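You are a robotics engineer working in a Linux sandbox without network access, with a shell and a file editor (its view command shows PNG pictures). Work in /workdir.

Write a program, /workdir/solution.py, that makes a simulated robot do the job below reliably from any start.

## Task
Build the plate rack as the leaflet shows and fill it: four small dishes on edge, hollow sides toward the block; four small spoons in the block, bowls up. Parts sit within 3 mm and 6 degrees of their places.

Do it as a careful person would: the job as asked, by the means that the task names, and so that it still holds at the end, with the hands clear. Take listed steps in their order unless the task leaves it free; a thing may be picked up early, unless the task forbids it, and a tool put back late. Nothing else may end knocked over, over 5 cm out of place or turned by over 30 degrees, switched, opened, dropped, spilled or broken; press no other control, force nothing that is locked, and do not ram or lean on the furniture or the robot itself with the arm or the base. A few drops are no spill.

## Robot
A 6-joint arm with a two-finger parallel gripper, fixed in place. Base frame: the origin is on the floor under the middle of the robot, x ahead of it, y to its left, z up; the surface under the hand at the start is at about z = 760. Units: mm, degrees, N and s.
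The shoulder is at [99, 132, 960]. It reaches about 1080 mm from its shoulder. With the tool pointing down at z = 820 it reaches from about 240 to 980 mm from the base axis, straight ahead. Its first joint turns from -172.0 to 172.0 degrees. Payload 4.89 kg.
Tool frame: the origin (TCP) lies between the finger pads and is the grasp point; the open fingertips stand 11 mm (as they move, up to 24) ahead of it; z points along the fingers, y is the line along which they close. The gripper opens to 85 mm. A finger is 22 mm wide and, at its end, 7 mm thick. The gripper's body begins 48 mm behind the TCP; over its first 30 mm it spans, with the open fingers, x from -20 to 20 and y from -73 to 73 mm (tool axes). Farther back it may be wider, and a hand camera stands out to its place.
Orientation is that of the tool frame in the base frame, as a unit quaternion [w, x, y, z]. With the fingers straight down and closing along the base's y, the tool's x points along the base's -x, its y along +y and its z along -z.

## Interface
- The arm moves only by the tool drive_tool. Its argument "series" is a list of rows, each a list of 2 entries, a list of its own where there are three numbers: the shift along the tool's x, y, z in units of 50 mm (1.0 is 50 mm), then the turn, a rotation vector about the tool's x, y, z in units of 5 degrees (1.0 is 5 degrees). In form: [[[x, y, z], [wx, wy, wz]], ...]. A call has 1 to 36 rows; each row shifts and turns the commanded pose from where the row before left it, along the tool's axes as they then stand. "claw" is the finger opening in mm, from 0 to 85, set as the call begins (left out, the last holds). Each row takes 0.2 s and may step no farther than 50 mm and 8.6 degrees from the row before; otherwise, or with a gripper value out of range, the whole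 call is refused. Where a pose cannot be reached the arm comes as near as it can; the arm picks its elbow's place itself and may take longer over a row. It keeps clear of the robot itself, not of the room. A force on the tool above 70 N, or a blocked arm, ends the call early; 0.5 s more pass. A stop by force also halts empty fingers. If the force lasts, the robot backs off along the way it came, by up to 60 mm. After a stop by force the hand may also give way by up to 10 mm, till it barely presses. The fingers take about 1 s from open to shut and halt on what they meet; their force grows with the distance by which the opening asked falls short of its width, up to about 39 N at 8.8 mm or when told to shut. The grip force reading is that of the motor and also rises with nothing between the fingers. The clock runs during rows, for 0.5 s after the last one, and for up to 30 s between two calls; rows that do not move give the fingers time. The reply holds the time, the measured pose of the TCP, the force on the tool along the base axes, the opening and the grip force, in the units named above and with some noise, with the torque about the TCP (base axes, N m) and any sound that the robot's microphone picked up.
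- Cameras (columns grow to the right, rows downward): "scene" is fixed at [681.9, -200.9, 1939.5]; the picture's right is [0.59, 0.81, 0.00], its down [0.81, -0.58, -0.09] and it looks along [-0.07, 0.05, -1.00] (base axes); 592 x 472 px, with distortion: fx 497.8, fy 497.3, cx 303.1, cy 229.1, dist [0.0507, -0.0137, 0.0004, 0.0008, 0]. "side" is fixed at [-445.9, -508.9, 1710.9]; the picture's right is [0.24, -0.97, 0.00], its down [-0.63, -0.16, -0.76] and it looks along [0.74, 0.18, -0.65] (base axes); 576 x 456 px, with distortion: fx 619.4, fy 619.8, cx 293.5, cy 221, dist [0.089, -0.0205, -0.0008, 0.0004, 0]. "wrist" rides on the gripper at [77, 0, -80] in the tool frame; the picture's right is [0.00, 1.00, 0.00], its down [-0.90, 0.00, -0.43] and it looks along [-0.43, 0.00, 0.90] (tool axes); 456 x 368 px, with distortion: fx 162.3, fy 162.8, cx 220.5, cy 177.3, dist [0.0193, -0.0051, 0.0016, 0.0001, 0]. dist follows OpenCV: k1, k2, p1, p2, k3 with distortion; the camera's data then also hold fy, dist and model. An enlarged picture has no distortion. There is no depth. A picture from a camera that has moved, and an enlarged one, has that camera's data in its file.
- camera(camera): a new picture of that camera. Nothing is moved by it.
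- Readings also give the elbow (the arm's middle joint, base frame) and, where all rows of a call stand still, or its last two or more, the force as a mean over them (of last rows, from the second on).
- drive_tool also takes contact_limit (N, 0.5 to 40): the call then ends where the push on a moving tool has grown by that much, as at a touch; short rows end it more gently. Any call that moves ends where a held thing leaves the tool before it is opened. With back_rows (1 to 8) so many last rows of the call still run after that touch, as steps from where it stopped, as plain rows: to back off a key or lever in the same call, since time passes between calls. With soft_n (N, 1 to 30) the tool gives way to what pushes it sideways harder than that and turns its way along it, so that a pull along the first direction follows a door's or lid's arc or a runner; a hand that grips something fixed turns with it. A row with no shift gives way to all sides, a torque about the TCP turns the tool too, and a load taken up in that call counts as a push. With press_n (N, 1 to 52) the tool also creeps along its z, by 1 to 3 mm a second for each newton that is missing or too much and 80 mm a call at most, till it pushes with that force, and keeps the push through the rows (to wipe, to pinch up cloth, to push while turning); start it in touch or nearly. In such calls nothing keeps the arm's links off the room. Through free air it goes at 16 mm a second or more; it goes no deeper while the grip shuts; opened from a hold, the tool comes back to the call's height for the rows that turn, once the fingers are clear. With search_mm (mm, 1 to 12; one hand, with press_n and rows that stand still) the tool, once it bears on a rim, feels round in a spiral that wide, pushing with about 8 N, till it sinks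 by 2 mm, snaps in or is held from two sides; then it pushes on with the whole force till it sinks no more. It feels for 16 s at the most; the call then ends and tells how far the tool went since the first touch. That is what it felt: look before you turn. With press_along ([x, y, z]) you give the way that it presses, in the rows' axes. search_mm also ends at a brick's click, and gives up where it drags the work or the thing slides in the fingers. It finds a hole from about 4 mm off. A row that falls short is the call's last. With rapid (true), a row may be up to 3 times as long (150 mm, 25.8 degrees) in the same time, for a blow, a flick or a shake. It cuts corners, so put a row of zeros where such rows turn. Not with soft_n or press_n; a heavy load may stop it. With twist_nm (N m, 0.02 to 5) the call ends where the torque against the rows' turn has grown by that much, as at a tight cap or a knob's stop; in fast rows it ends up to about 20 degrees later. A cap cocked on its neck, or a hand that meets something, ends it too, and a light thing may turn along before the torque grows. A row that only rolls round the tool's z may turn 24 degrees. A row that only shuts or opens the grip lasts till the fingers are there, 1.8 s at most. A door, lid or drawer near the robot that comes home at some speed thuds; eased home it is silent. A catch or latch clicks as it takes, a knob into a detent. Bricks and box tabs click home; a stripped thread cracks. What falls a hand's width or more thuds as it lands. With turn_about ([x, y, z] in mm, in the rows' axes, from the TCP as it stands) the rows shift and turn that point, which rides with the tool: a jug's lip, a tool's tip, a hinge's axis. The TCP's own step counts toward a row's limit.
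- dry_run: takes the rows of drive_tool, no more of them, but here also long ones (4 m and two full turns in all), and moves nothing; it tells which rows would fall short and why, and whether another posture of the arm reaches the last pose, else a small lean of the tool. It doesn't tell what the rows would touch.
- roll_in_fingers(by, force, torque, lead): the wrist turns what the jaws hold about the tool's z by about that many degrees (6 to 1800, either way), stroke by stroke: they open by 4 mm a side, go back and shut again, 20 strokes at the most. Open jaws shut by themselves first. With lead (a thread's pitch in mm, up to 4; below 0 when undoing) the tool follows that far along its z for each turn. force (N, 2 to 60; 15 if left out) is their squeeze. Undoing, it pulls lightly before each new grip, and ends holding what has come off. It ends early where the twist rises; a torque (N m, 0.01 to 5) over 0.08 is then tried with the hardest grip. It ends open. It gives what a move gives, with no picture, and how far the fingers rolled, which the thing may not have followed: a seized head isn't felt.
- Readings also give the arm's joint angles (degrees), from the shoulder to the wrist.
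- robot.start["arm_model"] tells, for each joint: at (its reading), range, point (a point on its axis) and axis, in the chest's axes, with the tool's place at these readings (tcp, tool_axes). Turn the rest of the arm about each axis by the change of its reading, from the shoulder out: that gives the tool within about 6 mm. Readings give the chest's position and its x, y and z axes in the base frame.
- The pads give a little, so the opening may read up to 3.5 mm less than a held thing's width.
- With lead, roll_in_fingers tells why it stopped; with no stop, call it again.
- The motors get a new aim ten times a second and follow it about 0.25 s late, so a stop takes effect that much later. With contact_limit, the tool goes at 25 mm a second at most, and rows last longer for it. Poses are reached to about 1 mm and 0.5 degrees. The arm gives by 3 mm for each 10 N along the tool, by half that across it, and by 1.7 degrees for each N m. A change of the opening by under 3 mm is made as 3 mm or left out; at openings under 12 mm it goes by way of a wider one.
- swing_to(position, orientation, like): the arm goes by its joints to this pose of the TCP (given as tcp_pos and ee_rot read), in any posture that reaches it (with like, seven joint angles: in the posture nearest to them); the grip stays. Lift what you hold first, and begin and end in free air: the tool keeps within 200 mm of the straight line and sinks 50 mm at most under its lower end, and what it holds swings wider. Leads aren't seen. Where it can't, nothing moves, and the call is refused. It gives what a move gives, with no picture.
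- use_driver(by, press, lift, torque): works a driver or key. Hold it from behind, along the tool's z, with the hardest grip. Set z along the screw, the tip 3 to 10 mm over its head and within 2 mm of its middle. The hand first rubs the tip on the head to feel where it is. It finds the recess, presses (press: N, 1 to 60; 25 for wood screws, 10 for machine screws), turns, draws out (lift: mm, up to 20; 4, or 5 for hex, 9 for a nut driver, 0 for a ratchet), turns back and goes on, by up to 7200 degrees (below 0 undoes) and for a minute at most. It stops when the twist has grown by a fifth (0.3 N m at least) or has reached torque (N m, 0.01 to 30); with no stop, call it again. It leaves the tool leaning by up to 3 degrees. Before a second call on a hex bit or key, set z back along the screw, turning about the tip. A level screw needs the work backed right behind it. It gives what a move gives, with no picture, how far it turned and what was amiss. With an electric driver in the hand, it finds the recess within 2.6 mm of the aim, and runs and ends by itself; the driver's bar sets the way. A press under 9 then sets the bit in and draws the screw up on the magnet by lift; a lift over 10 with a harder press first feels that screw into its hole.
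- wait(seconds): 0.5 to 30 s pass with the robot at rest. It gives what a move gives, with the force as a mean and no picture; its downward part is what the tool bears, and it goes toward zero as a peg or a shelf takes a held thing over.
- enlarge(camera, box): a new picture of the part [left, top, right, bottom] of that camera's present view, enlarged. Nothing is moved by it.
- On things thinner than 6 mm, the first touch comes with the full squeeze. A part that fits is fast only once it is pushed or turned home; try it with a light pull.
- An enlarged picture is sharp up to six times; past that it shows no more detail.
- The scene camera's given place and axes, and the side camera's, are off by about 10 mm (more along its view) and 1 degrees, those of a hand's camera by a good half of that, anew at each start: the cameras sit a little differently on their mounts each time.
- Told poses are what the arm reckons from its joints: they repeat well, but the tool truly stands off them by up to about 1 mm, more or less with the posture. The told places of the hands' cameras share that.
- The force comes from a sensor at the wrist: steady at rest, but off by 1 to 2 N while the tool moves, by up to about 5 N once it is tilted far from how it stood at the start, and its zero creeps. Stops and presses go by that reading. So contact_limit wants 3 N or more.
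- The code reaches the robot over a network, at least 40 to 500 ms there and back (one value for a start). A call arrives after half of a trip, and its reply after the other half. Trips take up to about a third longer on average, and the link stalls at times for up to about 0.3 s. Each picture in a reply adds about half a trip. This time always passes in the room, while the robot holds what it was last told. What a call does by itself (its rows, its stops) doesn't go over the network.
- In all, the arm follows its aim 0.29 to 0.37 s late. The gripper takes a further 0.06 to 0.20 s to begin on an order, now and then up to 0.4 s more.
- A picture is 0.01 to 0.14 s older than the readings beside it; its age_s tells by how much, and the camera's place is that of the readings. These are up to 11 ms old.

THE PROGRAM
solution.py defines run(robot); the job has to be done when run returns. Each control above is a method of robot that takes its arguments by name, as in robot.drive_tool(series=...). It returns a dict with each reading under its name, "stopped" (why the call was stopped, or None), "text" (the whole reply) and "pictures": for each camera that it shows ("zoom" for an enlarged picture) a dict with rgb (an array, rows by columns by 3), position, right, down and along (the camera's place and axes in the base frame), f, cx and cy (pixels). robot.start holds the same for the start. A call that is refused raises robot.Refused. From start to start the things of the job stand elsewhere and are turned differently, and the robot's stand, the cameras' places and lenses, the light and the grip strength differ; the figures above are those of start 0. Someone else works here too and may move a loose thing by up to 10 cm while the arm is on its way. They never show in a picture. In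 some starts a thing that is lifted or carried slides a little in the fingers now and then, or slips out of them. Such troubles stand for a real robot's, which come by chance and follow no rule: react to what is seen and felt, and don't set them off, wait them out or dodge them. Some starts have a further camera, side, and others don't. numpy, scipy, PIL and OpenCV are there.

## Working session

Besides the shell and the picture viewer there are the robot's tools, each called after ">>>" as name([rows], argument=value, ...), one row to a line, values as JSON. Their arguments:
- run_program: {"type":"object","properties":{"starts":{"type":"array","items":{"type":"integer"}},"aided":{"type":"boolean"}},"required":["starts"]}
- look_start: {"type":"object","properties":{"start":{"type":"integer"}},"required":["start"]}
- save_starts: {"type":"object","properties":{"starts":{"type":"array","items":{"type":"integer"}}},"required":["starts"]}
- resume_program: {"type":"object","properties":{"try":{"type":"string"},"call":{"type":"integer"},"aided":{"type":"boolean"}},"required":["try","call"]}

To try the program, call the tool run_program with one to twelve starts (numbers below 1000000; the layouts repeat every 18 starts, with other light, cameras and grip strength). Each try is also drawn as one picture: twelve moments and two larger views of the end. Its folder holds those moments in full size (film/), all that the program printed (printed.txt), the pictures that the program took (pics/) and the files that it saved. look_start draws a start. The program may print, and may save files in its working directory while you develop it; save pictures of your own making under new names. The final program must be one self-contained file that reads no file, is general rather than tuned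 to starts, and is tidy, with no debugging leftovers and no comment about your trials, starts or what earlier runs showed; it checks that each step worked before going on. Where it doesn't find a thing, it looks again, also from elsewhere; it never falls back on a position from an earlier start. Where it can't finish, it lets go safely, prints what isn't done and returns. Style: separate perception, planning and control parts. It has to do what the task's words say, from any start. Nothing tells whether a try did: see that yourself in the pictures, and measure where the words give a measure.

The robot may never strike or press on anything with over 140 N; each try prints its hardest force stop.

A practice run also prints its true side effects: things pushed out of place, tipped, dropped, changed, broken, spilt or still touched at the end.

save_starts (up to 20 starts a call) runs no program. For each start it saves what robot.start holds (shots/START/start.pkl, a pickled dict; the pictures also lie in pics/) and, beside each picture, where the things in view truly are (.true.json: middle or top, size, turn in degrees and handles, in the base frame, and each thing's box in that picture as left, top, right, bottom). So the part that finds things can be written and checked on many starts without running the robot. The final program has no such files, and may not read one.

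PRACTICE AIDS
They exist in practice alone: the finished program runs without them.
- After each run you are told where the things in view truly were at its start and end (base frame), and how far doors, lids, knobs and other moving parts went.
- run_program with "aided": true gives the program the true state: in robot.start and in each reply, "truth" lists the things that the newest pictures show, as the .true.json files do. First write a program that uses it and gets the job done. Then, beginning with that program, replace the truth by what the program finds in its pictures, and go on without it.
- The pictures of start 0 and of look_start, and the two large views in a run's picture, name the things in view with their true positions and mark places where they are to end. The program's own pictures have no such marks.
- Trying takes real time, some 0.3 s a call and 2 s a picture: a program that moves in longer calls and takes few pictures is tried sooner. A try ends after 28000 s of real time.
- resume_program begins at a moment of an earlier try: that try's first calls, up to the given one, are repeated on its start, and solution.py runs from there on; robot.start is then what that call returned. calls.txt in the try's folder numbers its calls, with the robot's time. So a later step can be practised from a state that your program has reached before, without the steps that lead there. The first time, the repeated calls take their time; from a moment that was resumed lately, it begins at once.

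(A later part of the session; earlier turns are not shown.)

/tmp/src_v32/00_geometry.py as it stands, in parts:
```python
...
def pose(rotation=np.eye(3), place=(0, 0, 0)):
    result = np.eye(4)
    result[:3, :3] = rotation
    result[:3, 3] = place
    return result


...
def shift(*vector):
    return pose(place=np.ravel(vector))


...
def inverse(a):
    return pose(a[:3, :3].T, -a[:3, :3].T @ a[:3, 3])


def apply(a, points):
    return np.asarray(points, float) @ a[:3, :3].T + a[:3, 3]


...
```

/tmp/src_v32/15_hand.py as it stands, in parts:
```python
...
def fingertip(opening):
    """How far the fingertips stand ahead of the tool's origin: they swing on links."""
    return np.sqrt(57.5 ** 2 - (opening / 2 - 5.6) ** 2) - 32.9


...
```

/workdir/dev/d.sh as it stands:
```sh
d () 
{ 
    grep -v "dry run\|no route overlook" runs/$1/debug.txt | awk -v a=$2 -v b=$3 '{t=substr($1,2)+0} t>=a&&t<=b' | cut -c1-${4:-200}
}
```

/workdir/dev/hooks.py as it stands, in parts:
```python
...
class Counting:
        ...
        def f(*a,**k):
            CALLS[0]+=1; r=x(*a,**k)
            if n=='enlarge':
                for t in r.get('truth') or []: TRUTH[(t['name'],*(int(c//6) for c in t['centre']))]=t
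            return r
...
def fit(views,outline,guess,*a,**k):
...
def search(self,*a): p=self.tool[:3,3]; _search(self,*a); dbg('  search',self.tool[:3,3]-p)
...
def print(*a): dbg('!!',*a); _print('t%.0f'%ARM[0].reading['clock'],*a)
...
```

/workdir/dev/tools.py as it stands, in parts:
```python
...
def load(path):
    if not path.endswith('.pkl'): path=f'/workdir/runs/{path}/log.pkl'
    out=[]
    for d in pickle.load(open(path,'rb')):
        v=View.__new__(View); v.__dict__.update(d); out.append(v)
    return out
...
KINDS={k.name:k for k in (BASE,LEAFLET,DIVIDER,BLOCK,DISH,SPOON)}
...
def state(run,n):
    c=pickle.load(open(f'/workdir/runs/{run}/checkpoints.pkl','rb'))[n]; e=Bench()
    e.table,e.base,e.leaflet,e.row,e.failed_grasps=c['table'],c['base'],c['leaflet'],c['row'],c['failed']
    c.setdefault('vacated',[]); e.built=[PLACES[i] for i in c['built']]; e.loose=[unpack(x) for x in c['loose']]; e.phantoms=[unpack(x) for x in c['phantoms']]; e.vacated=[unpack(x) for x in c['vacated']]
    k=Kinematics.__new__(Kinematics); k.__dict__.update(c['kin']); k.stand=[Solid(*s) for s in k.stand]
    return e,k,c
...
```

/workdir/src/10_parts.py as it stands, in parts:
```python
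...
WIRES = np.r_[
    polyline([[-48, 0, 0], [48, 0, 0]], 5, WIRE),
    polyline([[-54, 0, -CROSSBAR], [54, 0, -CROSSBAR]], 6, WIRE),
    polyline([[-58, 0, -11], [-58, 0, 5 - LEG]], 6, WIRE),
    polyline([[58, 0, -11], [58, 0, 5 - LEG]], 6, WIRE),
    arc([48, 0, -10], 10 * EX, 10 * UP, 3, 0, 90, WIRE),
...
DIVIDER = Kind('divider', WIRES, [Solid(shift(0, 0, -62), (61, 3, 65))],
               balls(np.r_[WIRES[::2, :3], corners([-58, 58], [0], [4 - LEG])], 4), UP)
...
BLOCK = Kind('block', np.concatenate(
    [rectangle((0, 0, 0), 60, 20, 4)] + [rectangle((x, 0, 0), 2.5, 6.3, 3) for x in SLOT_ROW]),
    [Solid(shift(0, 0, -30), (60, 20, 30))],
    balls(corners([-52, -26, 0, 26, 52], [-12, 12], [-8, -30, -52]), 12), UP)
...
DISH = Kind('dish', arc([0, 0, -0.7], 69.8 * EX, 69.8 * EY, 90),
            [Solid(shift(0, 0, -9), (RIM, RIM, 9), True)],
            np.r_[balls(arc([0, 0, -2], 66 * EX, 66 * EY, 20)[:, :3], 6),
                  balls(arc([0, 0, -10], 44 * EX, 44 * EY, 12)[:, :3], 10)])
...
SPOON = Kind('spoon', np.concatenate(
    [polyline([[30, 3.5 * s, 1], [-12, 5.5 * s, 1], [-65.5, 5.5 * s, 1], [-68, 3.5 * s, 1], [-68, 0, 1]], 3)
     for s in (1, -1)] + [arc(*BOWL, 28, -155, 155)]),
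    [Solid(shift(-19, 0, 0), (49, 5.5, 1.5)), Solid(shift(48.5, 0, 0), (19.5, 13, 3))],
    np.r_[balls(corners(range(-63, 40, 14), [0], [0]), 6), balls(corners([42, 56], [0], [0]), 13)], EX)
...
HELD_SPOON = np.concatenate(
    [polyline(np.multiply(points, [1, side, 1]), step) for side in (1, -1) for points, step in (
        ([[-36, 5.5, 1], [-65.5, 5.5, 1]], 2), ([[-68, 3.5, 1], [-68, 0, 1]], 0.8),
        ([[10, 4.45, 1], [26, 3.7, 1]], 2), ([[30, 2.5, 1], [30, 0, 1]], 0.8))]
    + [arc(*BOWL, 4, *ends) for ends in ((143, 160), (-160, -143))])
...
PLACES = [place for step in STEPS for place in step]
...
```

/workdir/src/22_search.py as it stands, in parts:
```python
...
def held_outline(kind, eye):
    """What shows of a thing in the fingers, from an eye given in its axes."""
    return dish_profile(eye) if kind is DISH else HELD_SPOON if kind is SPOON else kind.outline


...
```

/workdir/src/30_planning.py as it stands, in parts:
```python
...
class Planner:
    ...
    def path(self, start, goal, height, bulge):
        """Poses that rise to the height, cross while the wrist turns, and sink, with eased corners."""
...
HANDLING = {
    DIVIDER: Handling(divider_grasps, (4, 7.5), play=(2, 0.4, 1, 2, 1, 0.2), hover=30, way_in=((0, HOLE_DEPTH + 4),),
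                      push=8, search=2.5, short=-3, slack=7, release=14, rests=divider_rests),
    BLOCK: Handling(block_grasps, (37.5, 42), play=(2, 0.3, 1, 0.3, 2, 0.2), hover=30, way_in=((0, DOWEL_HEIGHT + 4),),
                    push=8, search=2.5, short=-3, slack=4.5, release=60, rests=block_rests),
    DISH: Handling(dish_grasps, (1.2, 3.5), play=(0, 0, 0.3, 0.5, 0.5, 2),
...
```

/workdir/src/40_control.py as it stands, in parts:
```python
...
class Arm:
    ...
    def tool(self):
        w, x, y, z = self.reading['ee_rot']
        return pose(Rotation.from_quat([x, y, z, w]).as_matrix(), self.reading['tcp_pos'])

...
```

View /workdir/pics/a.png

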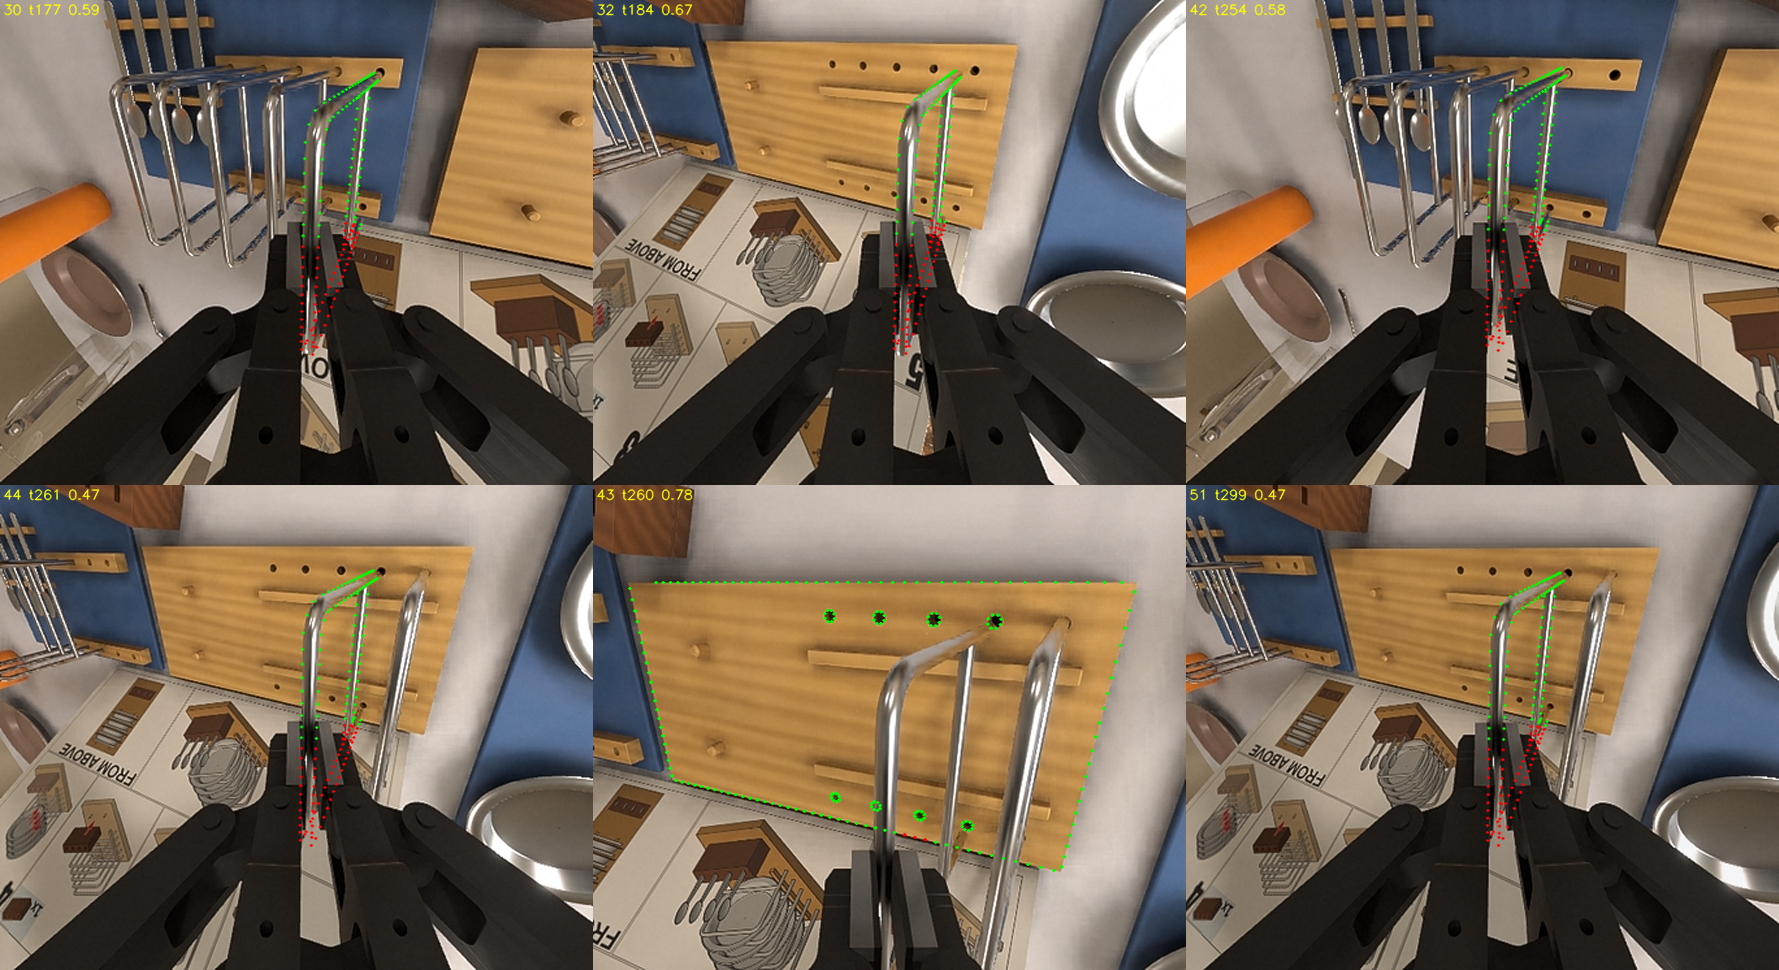

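```bash
cd /workdir; cat > dev/t49.py <<'E'
import sys; sys.path.insert(0,'dev')
from tools import *
def scan(v,kind):
    where=v.fits[0][1]; play=np.array(HANDLING[kind].play)
    out=[]
    for s in (-4,0,3,6,9,12,15):
        g=shift(s*v.tool[:3,2])@where
        pads=apply(inverse(g)@v.tool,[[0,0,fingertip(0)-6]]); about=g@shift(kind.outline[cdist(pads,kind.outline[:,:3]).argmin(),:3])
        r=fit([v],held_outline(kind,apply(inverse(g),v.eye[:3,3])),g,play,(8,3,1.5),about=about)
        p=apply(inverse(r.pose),about[:3,3]); out.append('%.2f(%4.1f)'%(r.quality,apply(inverse(v.tool)@r.pose,apply(inverse(g),about[:3,3]))[2]))
    return ' '.join(out)
run=sys.argv[1]; L=load(run)
for v in L:
    if v.caller=='check_load' and v.fits:
        n=len(v.fits[0][0]); kind=DIVIDER if n==len(WIRES) else BLOCK if n==len(BLOCK.outline) else SPOON if n==len(HELD_SPOON) else DISH
        print(v.index,kind.name[:3],'%.2f'%v.fits[0][2],scan(v,kind))
E
python3 dev/t49.py 037_start39; python3 dev/t49.py 037_start41;  source dev/d.sh; d 037_start41 380 560 | grep -v fit_rack
```

```text
30 div 0.59 0.57( 2.6) 0.59( 6.8) 0.56( 9.9) 0.54(13.0) 0.54(16.0) 0.51(19.1) 0.47(22.3)
32 div 0.67 0.69( 2.9) 0.68( 7.1) 0.67(10.2) 0.65(13.5) 0.63(16.6) 0.55(19.3) 0.41(22.2)
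42 div 0.58 0.51( 3.4) 0.57( 7.4) 0.58(10.6) 0.55(13.7) 0.58(16.3) 0.59(19.3) 0.63(22.5)
44 div 0.47 0.49( 2.6) 0.49( 6.9) 0.49(10.1) 0.53(13.2) 0.57(16.4) 0.60(19.5) 0.60(22.6)
51 div 0.47 0.49( 2.6) 0.48( 6.9) 0.46(10.0) 0.47(13.3) 0.49(16.4) 0.50(19.5) 0.45(22.7)
58 div 0.45 0.47( 2.6) 0.46( 6.8) 0.46( 9.9) 0.47(13.1) 0.50(16.3) 0.53(19.5) 0.54(22.7)
34 div 0.64 0.62( 3.1) 0.64( 7.0) 0.63( 9.7) 0.65(12.6) 0.57(15.6) 0.55(18.3) 0.51(22.3)
36 div 0.66 0.66( 3.2) 0.66( 7.1) 0.68(10.2) 0.68(13.1) 0.68(16.2) 0.63(19.2) 0.59(22.5)
46 div 0.66 0.63( 2.9) 0.66( 6.8) 0.64( 9.5) 0.60(12.4) 0.54(15.7) 0.52(19.0) 0.54(22.0)
48 div 0.65 0.64( 3.0) 0.65( 6.9) 0.63( 9.6) 0.59(12.7) 0.52(15.6) 0.49(19.1) 0.51(22.2)
58 div 0.70 0.70( 2.8) 0.71( 6.6) 0.71( 9.4) 0.66(12.4) 0.61(15.4) 0.56(18.2) 0.58(21.2)
60 div 0.64 0.67( 2.7) 0.64( 6.6) 0.58( 9.4) 0.53(12.4) 0.49(15.3) 0.52(18.5) 0.53(21.6)
67 div 0.57 0.51( 3.4) 0.57( 7.3) 0.62(10.2) 0.65(13.0) 0.64(15.8) 0.58(18.5) 0.52(21.4)
69 div 0.53 0.50( 3.1) 0.52( 7.2) 0.54(10.1) 0.54(13.1) 0.55(16.1) 0.57(19.1) 0.54(21.9)
71 div 0.47 0.45( 3.2) 0.47( 7.3) 0.50(10.2) 0.54(13.1) 0.57(16.1) 0.52(19.0) 0.48(21.5)
73 div 0.52 0.51( 3.1) 0.53( 7.2) 0.54(10.2) 0.56(13.2) 0.61(16.2) 0.57(19.0) 0.55(21.5)
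80 div 0.54 0.49( 3.5) 0.57( 7.5) 0.60(10.5) 0.60(13.2) 0.57(16.2) 0.51(19.2) 0.48(21.7)
82 div 0.60 0.58( 3.5) 0.61( 7.4) 0.62(10.2) 0.60(13.1) 0.57(16.0) 0.53(18.8) 0.46(22.3)
84 div 0.58 0.49( 3.7) 0.58( 7.5) 0.60(10.4) 0.60(13.3) 0.55(16.1) 0.50(19.1) 0.44(21.9)
94 div 0.70 0.67( 2.5) 0.72( 6.3) 0.71( 9.1) 0.68(11.9) 0.61(14.8) 0.55(17.9) 0.52(21.0)
121 div 0.79 0.77(12.8) 0.79(16.6) 0.81(19.6) 0.80(22.5) 0.77(25.4) 0.38(28.6) 0.37(31.6)
122 div 0.79 0.76(12.8) 0.79(16.7) 0.82(19.6) 0.81(22.5) 0.72(25.5) 0.41(28.6) 0.38(31.7)
123 div 0.79 0.75(12.8) 0.79(16.7) 0.81(19.6) 0.81(22.5) 0.72(25.5) 0.40(28.7) 0.38(31.7)
129 div 0.69 0.70( 9.4) 0.70(13.3) 0.68(16.3) 0.67(19.3) 0.66(22.2) 0.59(25.1) 0.55(28.2)
131 div 0.66 0.66( 9.4) 0.67(13.2) 0.65(15.9) 0.63(18.8) 0.50(22.7) 0.50(25.7) 0.45(28.7)
145 div 0.57 0.54( 2.5) 0.57( 6.3) 0.55( 9.1) 0.53(12.1) 0.51(14.9) 0.51(17.8) 0.42(20.9)
147 div 0.59 0.63( 2.7) 0.61( 6.6) 0.63( 9.5) 0.62(12.3) 0.56(15.2) 0.55(18.1) 0.55(21.1)
155 blo 0.87 0.82(-4.6) 0.87(-3.8) 0.85(-3.1) 0.64(-0.7) 0.15( 5.0) 0.14( 6.9) 0.12(10.8)
157 blo 0.78 0.72(-5.2) 0.78(-4.1) 0.74(-3.4) 0.45(-0.8) 0.16( 4.7) 0.13( 7.0) 0.08(10.8)
165 dis 0.73 0.72( 9.8) 0.74(13.8) 0.76(16.8) 0.76(19.8) 0.77(22.8) 0.76(25.8) 0.72(28.8)
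167 dis 0.63 0.63( 9.8) 0.63(13.8) 0.62(16.8) 0.58(19.8) 0.55(22.8) 0.45(25.8) 0.36(28.8)
173 dis 0.90 0.91( 9.4) 0.93(13.4) 0.92(16.4) 0.89(19.4) 0.86(22.4) 0.79(25.4) 0.69(28.4)
175 dis 0.73 0.71( 9.4) 0.74(13.4) 0.73(16.4) 0.69(19.4) 0.71(22.4) 0.70(25.4) 0.72(28.4)
181 dis 0.74 0.74( 8.8) 0.76(12.8) 0.75(15.8) 0.72(18.8) 0.70(21.8) 0.68(24.8) 0.64(27.8)
183 dis 0.67 0.64( 8.8) 0.68(12.8) 0.68(15.8) 0.69(18.8) 0.70(21.8) 0.67(24.8) 0.64(27.8)
190 dis 0.72 0.67( 9.8) 0.73(13.7) 0.72(16.7) 0.73(19.7) 0.72(22.7) 0.72(25.7) 0.70(28.7)
192 dis 0.66 0.66( 9.8) 0.67(13.7) 0.66(16.7) 0.64(19.7) 0.60(22.7) 0.47(25.7) 0.49(28.7)
198 spo 0.87 0.76(21.8) 0.87(22.2) 0.84(21.3) 0.56(25.1) 0.66(25.3) 0.23(27.1) 0.67(25.7)
200 spo 0.73 0.65(22.4) 0.74(22.6) 0.73(21.3) 0.51(23.0) 0.49(25.4) 0.66(26.8) 0.66(25.9)
207 spo 0.88 0.78(20.0) 0.88(20.3) 0.82(21.7) 0.56(22.9) 0.56(22.9) 0.64(23.1) 0.37(26.5)
209 spo 0.65 0.53(20.5) 0.62(20.4) 0.61(21.7) 0.52(27.6) 0.65(28.4) 0.65(27.4) 0.59(26.7)
216 spo 0.84 0.73(20.9) 0.84(21.7) 0.76(20.7) 0.55(24.7) 0.55(24.6) 0.54(25.0) 0.23(29.8)
243 spo 0.84 0.78(25.7) 0.85(25.3) 0.85(24.3) 0.68(28.5) 0.66(28.0) 0.45(31.3) 0.43(31.4)
245 spo 0.80 0.78(25.7) 0.81(25.0) 0.77(24.4) 0.62(28.3) 0.63(27.9) 0.51(28.7) 0.52(30.9)
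254 spo 0.85 0.75(20.4) 0.89(20.7) 0.80(22.2) 0.54(23.7) 0.55(24.0) 0.55(26.2) 0.31(29.5)
256 spo 0.75 0.70(20.8) 0.77(21.4) 0.73(22.3) 0.52(24.2) 0.51(24.4) 0.32(28.2) 0.31(29.6)
t381   fit inspect divider [53, 54, 55, 56] q0.49 n280 [-0.  1. -1.] [-0.  1. -0.] [ 452. -538.  895.] tilt 3
t384 == take divider w 20.0  merit 18 direct z [ 0.    0.41 -0.91] at [ 0. -3.  6.]
t385   fit confirm divider [57] q0.61 n61 [ 0.11 -0.27 -0.17] [ 0.2  -0.16  0.01]
t391   creep True [ 0.53 -0.23  0.39] F [-0.7, -0.6, -0.3]
t394 grip 0 [ 453.8 -537.   900.8] F [-0.62, -0.06, -0.21] w 5.5 g 40.9  
t398   load [58] q0.70 [-0.32 -0.01  0.14] [-0.24  0.26  0.05]
t398 == deliver divider w 5.5 
t406   load [60] q0.64 [ 0.32 -0.07 -0.04] [ 0.   -0.18  0.02]
t410   creep False [ 0.65 -0.25  4.92] F [-0.7, -0.2, -1.0]
t410 !! Divider: it met something on its way in.
t410 == recover divider w 6.0 #3
t440 == deliver divider w 6.0 
t447   load [67] q0.57 [ 3.08 -0.25 -0.61] [-1.03 -0.31 -0.1 ]
t451   creep True [-0.46  1.46  2.63] F [-2.8, 1.1, 3.7]
t461   creep False [ 0.34 -0.54 11.33] F [0.4, -0.2, -0.4]
t479   search [ 1.5 -2.  -0.4]
t483   load [69] q0.53 [ 0.21 -0.14 -0.13] [-0.81  0.07  0.02]
t493   creep False [ 0.08 -0.36 11.01] F [0.2, -0.3, -1.0]
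t511   search [-1.1 -1.9 -1.3]
t515   load [71] q0.47 [-0.61 -0.31 -0.24] [-1.64 -0.09 -0.  ]
t525   creep False [ 0.48 -0.19  9.7 ] F [0.1, -0.8, -0.7]
t544   search [-0.9  1.2 -0.8]
t547   load [73] q0.52 [ 0.04 -0.06  0.05] [-0.73  0.27 -0.  ]
t547 !! Divider: it does not go in.
t547 == recover divider w 5.5 #4
```

```bash
cd /workdir; source dev/d.sh; d 037_start39 450 590 600 | grep stock | sed 's/ \(dis\|spo\|blo\) [0-9.]*([-0-9,]*)//g'; d 037_start43 740 1240 330 | sed 's/ \(dis\|spo\|blo\) [0-9.]*([-0-9,]*)//g'; d 037_start22 560 600; d 037_start30 600 645; d 037_start30 935 1000
```

```text
t458   stock 9s div 0.52(342,-433,894) div 0.50(299,-477,894) div 0.45(324,-452,894) div* 0.46(287,-472,789)
t586   stock 9s div 0.53(342,-433,895) div 0.51(299,-477,895) div 0.43(324,-452,895) div* 0.44(290,-467,805) div* 0.42(300,-486,787)
t744   stock 7s div* 0.76(260,-590,780)
t744   truth (304,-548,785) tilt 95
t744 == pick divider w 85.3 #6
t771   fit inspect divider* [100, 101, 102, 103] q0.83 n316 [ 0. -0.  0.] [0. 0. 1.] [ 260. -590.  780.] tilt 95
t782 == take divider w 15.8  merit -5 rest [  80. -100.] z [ 0.   -0.98  0.17] at [-28.  16. -83.]
t783   fit confirm divider [104] q0.81 n68 [-0.05  0.2  -0.02] [-0.07  0.13 -0.1 ]
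t790   creep True [ 0.02 -0.22 -0.33] F [0.6, 0.4, 0.3]
t792 grip 0 [ 299.4 -514.9  805.5] F [0.53, 0.49, 0.4] w 6.1 g 23.2  
t796   load [105] q0.71 [-0.13  0.01 -0.07] [ 0.77 -0.21 -0.09]
t796 == lay_down  w 6.1 
t809   load [106] q0.75 [-0.09 -0.01  0.03] [ 0.7  -0.02 -0.01]
t813   load [107] q0.77 [-0.03  0.    0.03] [ 0.14  0.02 -0.01]
t818   creep False [ 0.84 -0.14  9.29] F [0.3, 0.1, 0.8]
t820 grip 16 [ 531.4 -294.7  805.8] F [-0.18, 0.2, 2.91] w 15.8 g 0.1  
t822 == pick divider w 15.8 #7
t842   fit inspect divider* [108, 109, 110, 111] q0.76 n316 [-1.  0. -1.] [0. 0. 0.] [ 453. -255.  783.] tilt 90
t850 == take divider w 15.8  merit 11 direct z [ 0.   -0.82 -0.57] at [0. 7. 5.]
t851   fit confirm divider [112] q0.60 n68 [ 0.59 -0.09 -0.08] [-0.09  0.14 -0.  ]
t859   creep True [ 0.13 -0.04 -0.51] F [1.3, 0.1, 1.6]
t861 grip 0 [ 450.  -251.3  789.4] F [1.38, 0.17, 1.55] w 5.8 g 22.8  
t873   load [113] q0.68 [ 0.36 -0.38  0.54] [-3.39  0.08 -0.07]
t873 == deliver divider w 5.8 
t881   fit fit_rack 144 [114] q0.46 n99 [ 0.71 -0.33  0.  ] [0.   0.   0.08]
t881 !! Divider: the base has moved.
t881 == recover divider w 5.8 #8
t920   fit fit_rack 144 [118] q0.61 n144 [-1.03 -0.39  0.  ] [ 0.    0.   -0.07]
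t920   fit fit_rack 144 [119] q0.55 n144 [-0.69  0.11  0.  ] [ 0.    0.   -0.17]
t920 == deliver divider w 5.8 
t933   fit fit_rack 144 [120] q0.44 n100 [ 0.56 -0.52  0.  ] [0.   0.   0.03]
t933 !! Divider: the base has moved.
t933 == recover divider w 5.8 #9
t971   fit fit_rack 144 [124] q0.59 n144 [-0.97 -0.36  0.  ] [ 0.    0.   -0.02]
t971   fit fit_rack 144 [125] q0.54 n144 [-0.7  -0.11  0.  ] [ 0.    0.   -0.12]
t988   creep True [-0.6  1.1 -0.3] F [1.8, -0.4, 4.3]
t992 grip 14 [ 449.4 -250.2  788.1] F [1.46, 0.2, 1.36] w 14.0 g 0.1  
t1019   review divider [126, 127] xxxx- 0.49 0.42 0.45 0.46 0.07
t1087   stock 8s div* 0.59(453,-253,784)
t1087   truth (496,-297,783) tilt 90
t1087 == pick divider w 85.3 #10
t1114   fit inspect divider* [142, 143, 144, 145] q0.72 n316 [ 1. -1. -0.] [ 1.  0. -0.] [ 453. -254.  783.] tilt 91
t1122 == take divider w 15.8  merit 11 direct z [ 0.   -0.82 -0.57] at [0. 7. 5.]
t1123   fit confirm divider [146] q0.56 n68 [ 0.27 -0.21 -0.01] [-0.14  0.09 -0.03]
t1128   creep True [-0.14 -0.02 -0.29] F [2.5, -0.2, 0.8]
t1131 grip 0 [ 449.3 -251.   789.5] F [2.31, -0.54, 0.84] w 5.8 g 23.4  
t1142   load [147] q0.69 [-0.29 -0.45  0.65] [-3.82  0.14 -0.11]
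t1142 == deliver divider w 5.8 
t1150   fit fit_rack 144 [148] q0.40 n101 [ 0.79 -0.21  0.  ] [ 0.    0.   -0.03]
t1150 !! Divider: the base has moved.
t1150 == recover divider w 5.8 #11
t1189   fit fit_rack 144 [152] q0.57 n144 [-1.01  0.08  0.  ] [ 0.    0.   -0.04]
t1189   fit fit_rack 144 [153] q0.53 n144 [-0.82  0.22  0.  ] [ 0.    0.   -0.15]
t1189 == deliver divider w 5.8 
t1202   fit fit_rack 144 [154] q0.44 n101 [ 0.77 -0.57  0.  ] [0.   0.   0.06]
t1202 !! Divider: the base has moved.
t1222   creep True [ 0.3  1.3 -0.2] F [2.3, -0.8, 4.0]
t1224 grip 14 [ 449.6 -249.6  789.4] F [1.93, -0.42, 1.25] w 14.0 g 0.1  
t1230 !! Not done, since a divider could not be set in. Not on the rack: 1 x divider, 1 x block, 4 x dish, 4 x spoon.
t566   load [87] q0.77 [ 0.65 -0.06  0.01] [-0.62 -0.53 -0.01]
t566 == deliver divider w 5.5 
t574   fit fit_rack 192 [88] q0.56 n101 [ 0.15 -0.8   0.  ] [0.   0.   0.07]
t576   load [89] q0.72 [-0.32 -0.08  0.44] [-0.45  0.16 -0.03]
t578   creep True [ 0.65 -0.31 -0.29] F [1.1, -2.4, 0.1]
t587   creep True [0.25 0.09 2.51] F [1.4, -2.3, 1.4]
t588   fit load_stays 76 [90] q0.70 n45 [ 0.05  0.05 -0.03] [-0.36 -0.01 -0.04]
t588 == release divider w 5.5 
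t590 grip 14 [ 713.4 -276.5  897.2] F [1.07, -2.27, 1.2] w 14.0 g 0.0  
t593   fit fit_rack 176 [91] q0.44 n98 [ 0.6  -0.03  0.  ] [ 0.    0.   -0.12]
t593 !! Divider: the base has moved.
t593 == recover divider w 14.0 #6
t597 grip 24 [ 687.  -301.8  923.9] F [1.84, -2.0, 1.09] w 24.2 g 0.1  
t607   search [-0.8  2.  -0.9]
t610   fit fit_rack 208 [77] q0.52 n152 [-0.96  0.06  0.  ] [0.  0.  0.2]
t611   load [78] q0.50 [ 0.49  0.05 -0.2 ] [-0.62  0.02 -0.02]
t621   creep False [0.27 0.44 8.42] F [-0.1, 1.9, 0.0]
t640   search [-1.   1.3 -1.2]
t642   fit fit_rack 208 [79] q0.46 n155 [0.2 0.1 0. ] [ 0.    0.   -0.03]
t642 !! Divider: the base has moved.
t642 == recover divider w 5.6 #4
t946   fit inspect divider [119, 120, 121, 122] q0.51 n298 [ 0. -1.  3.] [ 0. -1. -0.] [ 295. -484.  893.] tilt 6
t950 == take divider w 16.3  merit 19 direct z [ 0.    0.57 -0.82] at [ 0. -5.  7.]
t951   fit confirm divider [123] q0.54 n68 [ 0.74 -0.4  -0.29] [ 0.01 -0.22  0.22]
t960   creep True [-0.11 -0.36  0.09] F [0.2, 1.9, -0.1]
t964 grip 0 [ 298.1 -481.5  900.7] F [0.02, 2.02, 0.3] w 5.6 g 27.1  
t968   load [124] q0.57 [0.95 0.24 0.64] [ 0.53 -1.02 -0.02]
t968 == deliver divider w 5.6 
t968 no route deliver [ 540.78 -172.27  928.69] -5 32
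t968 !! Divider: no way was found to carry it.
t968 == recover divider w 5.6 #7
```

```bash
cd /workdir; source dev/d.sh; d 037_start32 4250 4845 260 | grep -v "fit_rack\|creep\|load\|grip"; echo; d 037_start34 1720 2385 260 | grep -v "fit_rack"; d 037_start34 2940 3200 260 | grep -v "fit_rack"
```

```text
t4257 !! DROP made at [ 451. -384.  938.]
t4257 !! Spoon: the arm was stopped: the held thing left the tool (made).
t4257 == recover spoon w 0.0 #42
t4315   review spoon [539, 540] ---- 0.09 0.14 0.16 0.28
t4380   stock 15s spo 0.73(237,-544,779) spo 0.73(260,-521,779) spo 0.70(215,-566,779) spo* 0.56(476,-395,765) spo* 0.55(220,-572,803)
t4380   truth (478,-396,762) tilt 1 (260,-522,778) tilt 0 (238,-544,778) tilt 0 (215,-567,778) tilt 0
t4380 == pick spoon w 85.3 #43
t4419   fit inspect spoon* [555, 556, 557, 558] q0.67 n384 [ 1. -0. -2.] [-12.   2.   1.] [ 478. -396.  763.] tilt 1
t4438   fit inspect spoon* [559, 560, 561, 562] q0.86 n384 [  3.  -4. -25.] [-10. -26.   3.] [ 215. -567.  780.] tilt 1
t4452 == take spoon w 20.0  merit 17 direct z [-0.71  0.   -0.71] at [-2.  0. 18.]
t4453   fit confirm spoon [563] q0.95 n66 [ 0.37  0.26 -0.1 ] [ 0.   -0.05  0.08]
t4465 == deliver spoon w 10.4 
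t4473   fit sight_slots 128 [565] q0.70 n94 [ 0.28 -0.19  0.  ] [0.   0.   0.04]
t4492 == release spoon w 10.4 
t4522   review spoon [568, 569] ---x 0.08 0.11 0.16 0.58
t4522 == pick spoon w 19.5 #44
t4522 no route views_of [ 446.56 -332.34  910.05] 37 23
t4571   fit inspect spoon* [573, 574, 575, 576] q0.63 n384 [ 0. -0. -0.] [ 0. -0.  0.] [ 478. -396.  763.] tilt 1
t4585   fit inspect spoon [577, 578] q0.86 n192 [0. 0. 0.] [-0.  0. -0.] [ 261. -522.  780.] tilt 0
t4590 == take spoon w 19.5  merit 25 direct z [-0.77  0.   -0.64] at [-0.  0. 17.]
t4591   fit confirm spoon [579] q0.93 n68 [-0.24 -0.22  0.13] [0.   0.04 0.15]
t4609 == deliver spoon w 10.4 
t4619   fit sight_slots 128 [581] q0.73 n128 [0.48 0.25 0.  ] [ 0.    0.   -0.17]
t4637 == release spoon w 10.4 
t4668   review spoon [584, 585] --xx 0.09 0.13 0.53 0.60
t4668 == pick spoon w 19.5 #45
t4668 no route views_of [ 446.6  -332.53  909.67] 37 23
t4717   fit inspect spoon* [589, 590, 591, 592] q0.65 n384 [ 0. -0.  0.] [ 0. -0. -0.] [ 478. -396.  763.] tilt 1
t4732   fit inspect spoon [593, 594] q0.79 n192 [ 0.  0. -0.] [ 0.  0. -0.] [ 238. -544.  779.] tilt 0
t4736 == take spoon w 19.5  merit 23 direct z [-0.71  0.   -0.71] at [-2.  0. 18.]
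t4737   fit confirm spoon [595] q0.92 n68 [-0.38 -0.03  0.31] [0.   0.08 0.16]
t4750 == deliver spoon w 10.4 
t4760   fit sight_slots 128 [597] q0.65 n128 [0.41 0.26 0.  ] [ 0.    0.   -0.14]
t4777 == release spoon w 10.4 
t4809   review spoon [600, 601] -xxx 0.12 0.51 0.57 0.58
t4809 == pick spoon w 19.5 #46
t4839   fit inspect spoon* [602, 603, 604, 605] q0.65 n384 [ 0. -0. -0.] [-7.  1. -0.] [ 478. -396.  762.] tilt 6
t4839 !! Spoon: none can be taken.
t4839 == recover spoon w 19.5 #47

t1726 !! DROP made at [ 500. -468.  934.]
t1726 !! Spoon: the arm was stopped: the held thing left the tool (made).
t1726 == recover spoon w 0.0 #18
t1729 grip 10 [ 543.8 -436.2  933.8] F [0.58, -0.06, 0.26] w 9.9 g 0.1  
t1775   review spoon [235, 236] ---- 0.10 0.14 0.20 0.21
t1828   stock 15s spo 0.76(284,-636,780) spo 0.76(329,-591,780) spo 0.75(306,-613,780) spo* 0.66(528,-500,769)
t1828   truth (530,-501,771) tilt 180 (331,-593,778) tilt 0 (308,-615,778) tilt 0 (286,-638,778) tilt 0
t1828 == pick spoon w 85.1 #19
t1861   fit inspect spoon* [251, 252, 253, 254] q0.74 n384 [ 1.  0. -1.] [-3. -0. -0.] [ 529. -501.  769.] tilt 4
t1870 == take spoon w 20.1  merit 20 rest [359. -20.] z [ 0.    0.06 -1.  ] at [-48.  -1.  19.]
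t1870   fit confirm spoon [255] q0.97 n52 [ 0.06 -0.22 -0.05] [-0.   -0.03  0.17]
t1876   creep True [-0.16  0.54  2.35] F [0.6, 1.1, 0.4]
t1878 grip 0 [ 483.6 -486.3  792.1] F [0.59, 1.21, 1.05] w 10.3 g 35.8  
t1881 == lay_down  w 10.3 
t1891   creep False [-0.34  0.29  3.54] F [0.3, 1.1, 0.9]
t1893 grip 19 [ 318.4 -535.6  802.5] F [0.22, 1.04, 0.63] w 19.8 g 0.1  
t1895 == pick spoon w 19.8 #20
t1910   fit inspect spoon* [256, 257, 258, 259] q0.84 n384 [-0. -1. -1.] [-2.  1. -1.] [ 352. -570.  779.] tilt 3
t1914 == take spoon w 19.8  merit 21 direct z [-0.77  0.   -0.64] at [-0.  0. 17.]
t1915   fit confirm spoon [260] q0.96 n64 [ 0.57 -0.27 -0.7 ] [-0.   -0.17  0.2 ]
t1924   creep True [ 2.44 -1.87  3.3 ] F [1.1, 1.9, 1.2]
t1926 grip 0 [ 355.1 -571.8  799.1] F [1.33, 2.16, 0.73] w 10.6 g 35.4  
t1930   load [261] q0.90 [ 0.42 -0.51 -0.06] [-0.03 -0.89  0.43]
t1930 == deliver spoon w 10.6 
t1938   fit sight_slots 128 [262] q0.85 n104 [-0.09  0.68  0.  ] [ 0.    0.   -0.22]
t1939   load [263] q0.78 [-0.54  0.39 -0.01] [ 0.   -0.58  0.19]
t1942   creep True [ 0.11  0.47 -1.33] F [2.0, 0.8, 0.9]
t1949   creep True [ 0.01  0.67 -0.03] F [1.7, 0.9, 0.8]
t1950   fit load_stays 30 [264] q0.81 n30 [ 0.51 -1.16 -0.06] [ 0.01  0.08 -0.08]
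t1950 == release spoon w 10.6 
t1952 grip 19 [ 576.  -412.8  870.9] F [1.5, 0.88, 1.07] w 19.8 g 0.0  
t1976   review spoon [265, 266] ---x 0.10 0.14 0.20 0.37
t1976 == pick spoon w 19.8 #21
t1989   fit inspect spoon [267, 268] q0.79 n192 [ 1. -0. -1.] [-0.  0. -0.] [ 330. -592.  780.] tilt 0
t1993 == take spoon w 19.8  merit 25 direct z [-0.77  0.   -0.64] at [-0.  0. 17.]
t1994   fit confirm spoon [269] q0.95 n64 [ 0.39 -0.54 -0.54] [-0.   -0.13  0.02]
t2001   creep True [0.38 0.01 0.85] F [1.4, 2.2, 0.7]
t2003 grip 0 [ 330.1 -591.9  797.4] F [1.48, 2.26, 0.55] w 10.3 g 35.6  
t2007   load [270] q0.81 [ 1.21 -0.44 -0.06] [-0.03 -0.14 -0.11]
t2007 == deliver spoon w 10.3 
t2016   fit sight_slots 128 [271] q0.70 n128 [-0.31  0.19  0.  ] [ 0.    0.   -0.29]
t2017   load [272] q0.52 [ 0.06  0.24 -0.04] [ 0.    0.09 -0.03]
t2020   creep True [ 0.62 -0.3   0.24] F [2.1, 0.9, 0.6]
t2031   creep True [-0.68  0.7   0.64] F [1.9, 0.5, 0.8]
t2032   fit load_stays 30 [273] q0.75 n30 [-0.29 -0.81 -0.12] [ 0.04  0.16 -0.18]
t2032 == release spoon w 10.3 
t2034 grip 19 [ 555.8 -392.1  867.2] F [1.7, 0.79, 0.74] w 19.8 g 0.0  
t2059   review spoon [274, 275] --xx 0.12 0.15 0.49 0.36
t2059 == pick spoon w 19.8 #22
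t2071   fit inspect spoon [276, 277] q0.78 n192 [ 1. -0. -1.] [ 0. -0. -0.] [ 307. -614.  780.] tilt 0
t2075 == take spoon w 19.8  merit 22 direct z [-0.71  0.   -0.71] at [-2.  0. 18.]
t2076   fit confirm spoon [278] q0.95 n64 [ 0.46 -0.36 -0.5 ] [-0.   -0.11  0.07]
t2082   creep True [ 0.58 -0.36  0.41] F [1.6, 1.9, 0.6]
t2084 grip 0 [ 307.  -613.6  798.2] F [1.48, 2.16, 0.44] w 10.3 g 35.8  
t2088   load [279] q0.82 [ 1.54 -0.48 -0.01] [-0.02  0.14 -0.37]
t2088 == deliver spoon w 10.3 
t2097   fit sight_slots 128 [280] q0.64 n128 [-0.24  0.3   0.  ] [ 0.    0.   -0.22]
t2098   load [281] q0.64 [-0.45 -0.14 -0.08] [ 0.01 -0.7  -0.29]
t2101   creep True [-0.6  -0.23  0.7 ] F [1.7, 0.7, 0.6]
t2111   creep True [-0.6  -0.03 -0.5 ] F [1.9, 0.8, 0.6]
t2112   fit load_stays 30 [282] q0.74 n30 [ 0.04 -0.09 -0.11] [-0.04  0.15  0.31]
t2112 == release spoon w 10.3 
t2114 grip 19 [ 534.7 -370.5  865.3] F [1.98, 0.65, 0.89] w 19.8 g 0.1  
t2139   review spoon [283, 284] -xxx 0.11 0.53 0.54 0.34
t2139 !! Spoon: one is not in its place.
t2139 == recover spoon w 19.8 #23
t2143 grip 29.8 [ 553.7 -201.8  971. ] F [1.46, -0.75, 1.3] w 29.6 g 0.1  
t2192   review spoon [290, 291] -xx- 0.11 0.50 0.55 0.44
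t2245   stock 14s spo 0.76(284,-636,780)
t2285   stock 37s spo 0.76(284,-636,779)
t2339   stock 46s spo 0.76(284,-636,779)
t2339   truth (590,-426,864) tilt 90 (285,-638,778) tilt 0
t2339 == pick spoon w 84.7 #24
t2380   fit inspect spoon [320, 321] q0.70 n192 [ 1. -0.  0.] [-0. -0.  0.] [ 285. -637.  780.] tilt 0
t2380 !! Spoon: none can be taken.
t2380 == recover spoon w 19.8 #25
t2384 grip 29.8 [ 284.7 -704.7  920.2] F [1.0, 2.39, -0.47] w 29.6 g 0.1  
t2942   fit inspect spoon* [413, 414, 415, 416] q0.81 n384 [ 1. -0. -2.] [ 4.  0. -0.] [ 285. -637.  779.] tilt 2
t2942 !! Spoon: none can be taken.
t2942 !! SKIP a spoon could not be set in
t2947 == pick spoon w 20.9 #31
t2967   fit inspect spoon* [417, 418, 419, 420] q0.64 n382 [-2. -1. -0.] [ 0. -0.  0.] [ 501. -583.  777.] tilt 81
t2978 == take spoon w 20.9  merit 23 rest [391. -20.] z [ 0.   -0.99 -0.15] at [-48.  19.   3.]
t2979   fit confirm spoon [421] q0.56 n53 [ 0.11  0.22 -0.87] [ 0.01  0.02 -0.01]
t2988   creep True [ 0.35 -0.45  9.43] F [1.3, 1.0, 1.1]
t2990 grip 0 [ 466.9 -617.7  805.9] F [1.32, 1.11, 0.85] w 0.0 g 28.3  
t2993 !! Spoon: it is not in the fingers as it should be.
t2993 == recover spoon w 0.0 #32
t2996 grip 10 [ 466.7 -617.6  840.5] F [1.45, 1.31, -0.06] w 9.9 g 0.2  
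t3045   review spoon [427, 428] -xx 0.12 0.45 0.51
t3097   stock 14s spo* 0.76(284,-636,780)
t3097   truth (590,-426,864) tilt 90 (285,-638,778) tilt 0
t3097 == pick spoon w 84.7 #33
t3129   fit inspect spoon* [443, 444, 445, 446] q0.80 n384 [ 1. -0. -2.] [ 4. -0. -0.] [ 285. -637.  779.] tilt 2
t3135 == take spoon w 19.8  merit 10 direct z [-0.71  0.   -0.71] at [-2.  0. 18.]
t3136   fit confirm spoon [447] q0.96 n64 [ 0.16 -0.39 -0.19] [-0.   -0.04 -0.04]
t3141   creep True [ 0.56 -0.16  0.17] F [2.0, 2.3, 0.7]
t3143 grip 0 [ 284.8 -636.1  797.4] F [2.12, 2.29, 0.81] w 10.6 g 35.5  
t3147   load [448] q0.80 [ 0.41 -0.46 -0.07] [ 0.   -0.18 -0.06]
t3147 == deliver spoon w 10.6 
t3156   fit sight_slots 128 [449] q0.57 n128 [-0.4   0.45  0.  ] [ 0.    0.   -0.28]
t3157   load [450] q0.65 [ 0.07  0.12 -0.04] [-0.    0.16  0.22]
t3161   creep True [ 0.32 -0.11  0.66] F [2.6, 0.4, 1.2]
t3169   creep True [ 0.22 -0.31 -0.34] F [2.8, 0.7, 0.7]
t3170   fit load_stays 30 [451] q0.76 n30 [ 0.49 -0.46 -0.12] [-0.    0.18  0.1 ]
t3170 == release spoon w 10.6 
t3172 grip 19 [ 514.5 -349.7  865.8] F [2.59, 0.49, 1.08] w 19.8 g 0.0  
t3198   review spoon [452, 453] xxx 0.52 0.51 0.47
```

```bash
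cd /workdir; cat > dev/t50.py <<'E'
import sys; sys.path.insert(0,'dev')
from tools import *
import re,ast,collections
S=collections.defaultdict(list)
for run in sorted(glob.glob('runs/03[47]*')):
    run=run.split('/')[1]; L=load(run); e,k,c=state(run,0)
    for l in open(f'runs/{run}/debug.txt'):
        m=re.search(r'review (\w+) (\[.*\]) (\S+) ',l)
        if not m: continue
        kind=KINDS[m[1]]; v=L[ast.literal_eval(m[2])[0]]; places=[p for p in PLACES if p.kind is kind]
        if len(places)!=len(m[3]): continue
        for p,w,f in zip(places,m[3],v.fits): S[m[1],w].append((f[2],f[1][2,3]-e.base[2,3]-p.pose[2,3],run[-2:],v.index))
for key,a in sorted(S.items()):
    q=np.array([x[0] for x in a]); dz=np.array([x[1] for x in a])
    print(key,len(a),'q',np.percentile(q,[0,2,10,50,90,98,100]),'dz',np.percentile(dz,[0,2,50,98,100]))
    print('    ',[('%.2f'%x[0],*x[2:]) for x in sorted(a,reverse=key[1]=='-')[:6]])
E
python3 dev/t50.py;  python3 dev/tools.py 037_start34 1.3 265 266 283 284 290 291
```

```text
('block', '-') 17 q [0.1  0.11 0.11 0.13 0.16 0.16 0.16] dz [-2.35 -2.22 -1.26 -0.11 -0.06]
     [('0.16', '30', 228), ('0.16', '30', 253), ('0.16', '30', 203), ('0.16', '30', 278), ('0.14', '42', 214), ('0.14', '42', 164)]
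('block', 'x') 12 q [0.56 0.57 0.6  0.79 0.83 0.84 0.84] dz [-0.94 -0.85 -0.19  0.6   0.71]
     [('0.56', '34', 163), ('0.59', '44', 93), ('0.75', '47', 97), ('0.77', '50', 93), ('0.78', '32', 132), ('0.78', '45', 119)]
('dish', '-') 114 q [0.17 0.17 0.2  0.25 0.31 0.34 0.36] dz [-2.53 -1.72 -0.26  0.88  1.51]
     [('0.36', '38', 140), ('0.35', '41', 168), ('0.34', '51', 101), ('0.34', '44', 101), ('0.33', '48', 115), ('0.32', '51', 109)]
('dish', 'x') 126 q [0.48 0.51 0.55 0.61 0.68 0.74 0.75] dz [-2.02 -1.9  -0.24  0.32  0.8 ]
     [('0.48', '34', 208), ('0.51', '34', 216), ('0.51', '34', 224), ('0.52', '46', 327), ('0.52', '49', 119), ('0.52', '34', 216)]
('divider', '-') 233 q [0.   0.01 0.02 0.06 0.11 0.13 0.14] dz [-3.26 -1.82 -0.05  1.74  2.57]
     [('0.14', '39', 89), ('0.13', '39', 35), ('0.13', '42', 73), ('0.13', '42', 36), ('0.13', '47', 39), ('0.12', '51', 47)]
('divider', 'x') 277 q [0.33 0.39 0.43 0.51 0.6  0.64 0.72] dz [-3.24 -2.13 -0.92  0.43  0.98]
     [('0.33', '30', 178), ('0.37', '30', 166), ('0.37', '30', 190), ('0.38', '30', 190), ('0.39', '30', 178), ('0.39', '50', 83)]
('spoon', '-') 98 q [0.04 0.07 0.09 0.12 0.2  0.36 0.44] dz [-1.91 -1.77  0.01  2.33  2.61]
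     [('0.44', '34', 290), ('0.36', '34', 364), ('0.36', '34', 393), ('0.32', '34', 327), ('0.28', '32', 539), ('0.22', '41', 202)]
('spoon', 'x') 134 q [0.34 0.4  0.51 0.56 0.63 0.68 0.71] dz [-1.31 -1.11 -0.03  2.15  2.72]
     [('0.34', '34', 283), ('0.36', '34', 274), ('0.37', '34', 265), ('0.41', '51', 161), ('0.49', '34', 274), ('0.49', '50', 144)]
```

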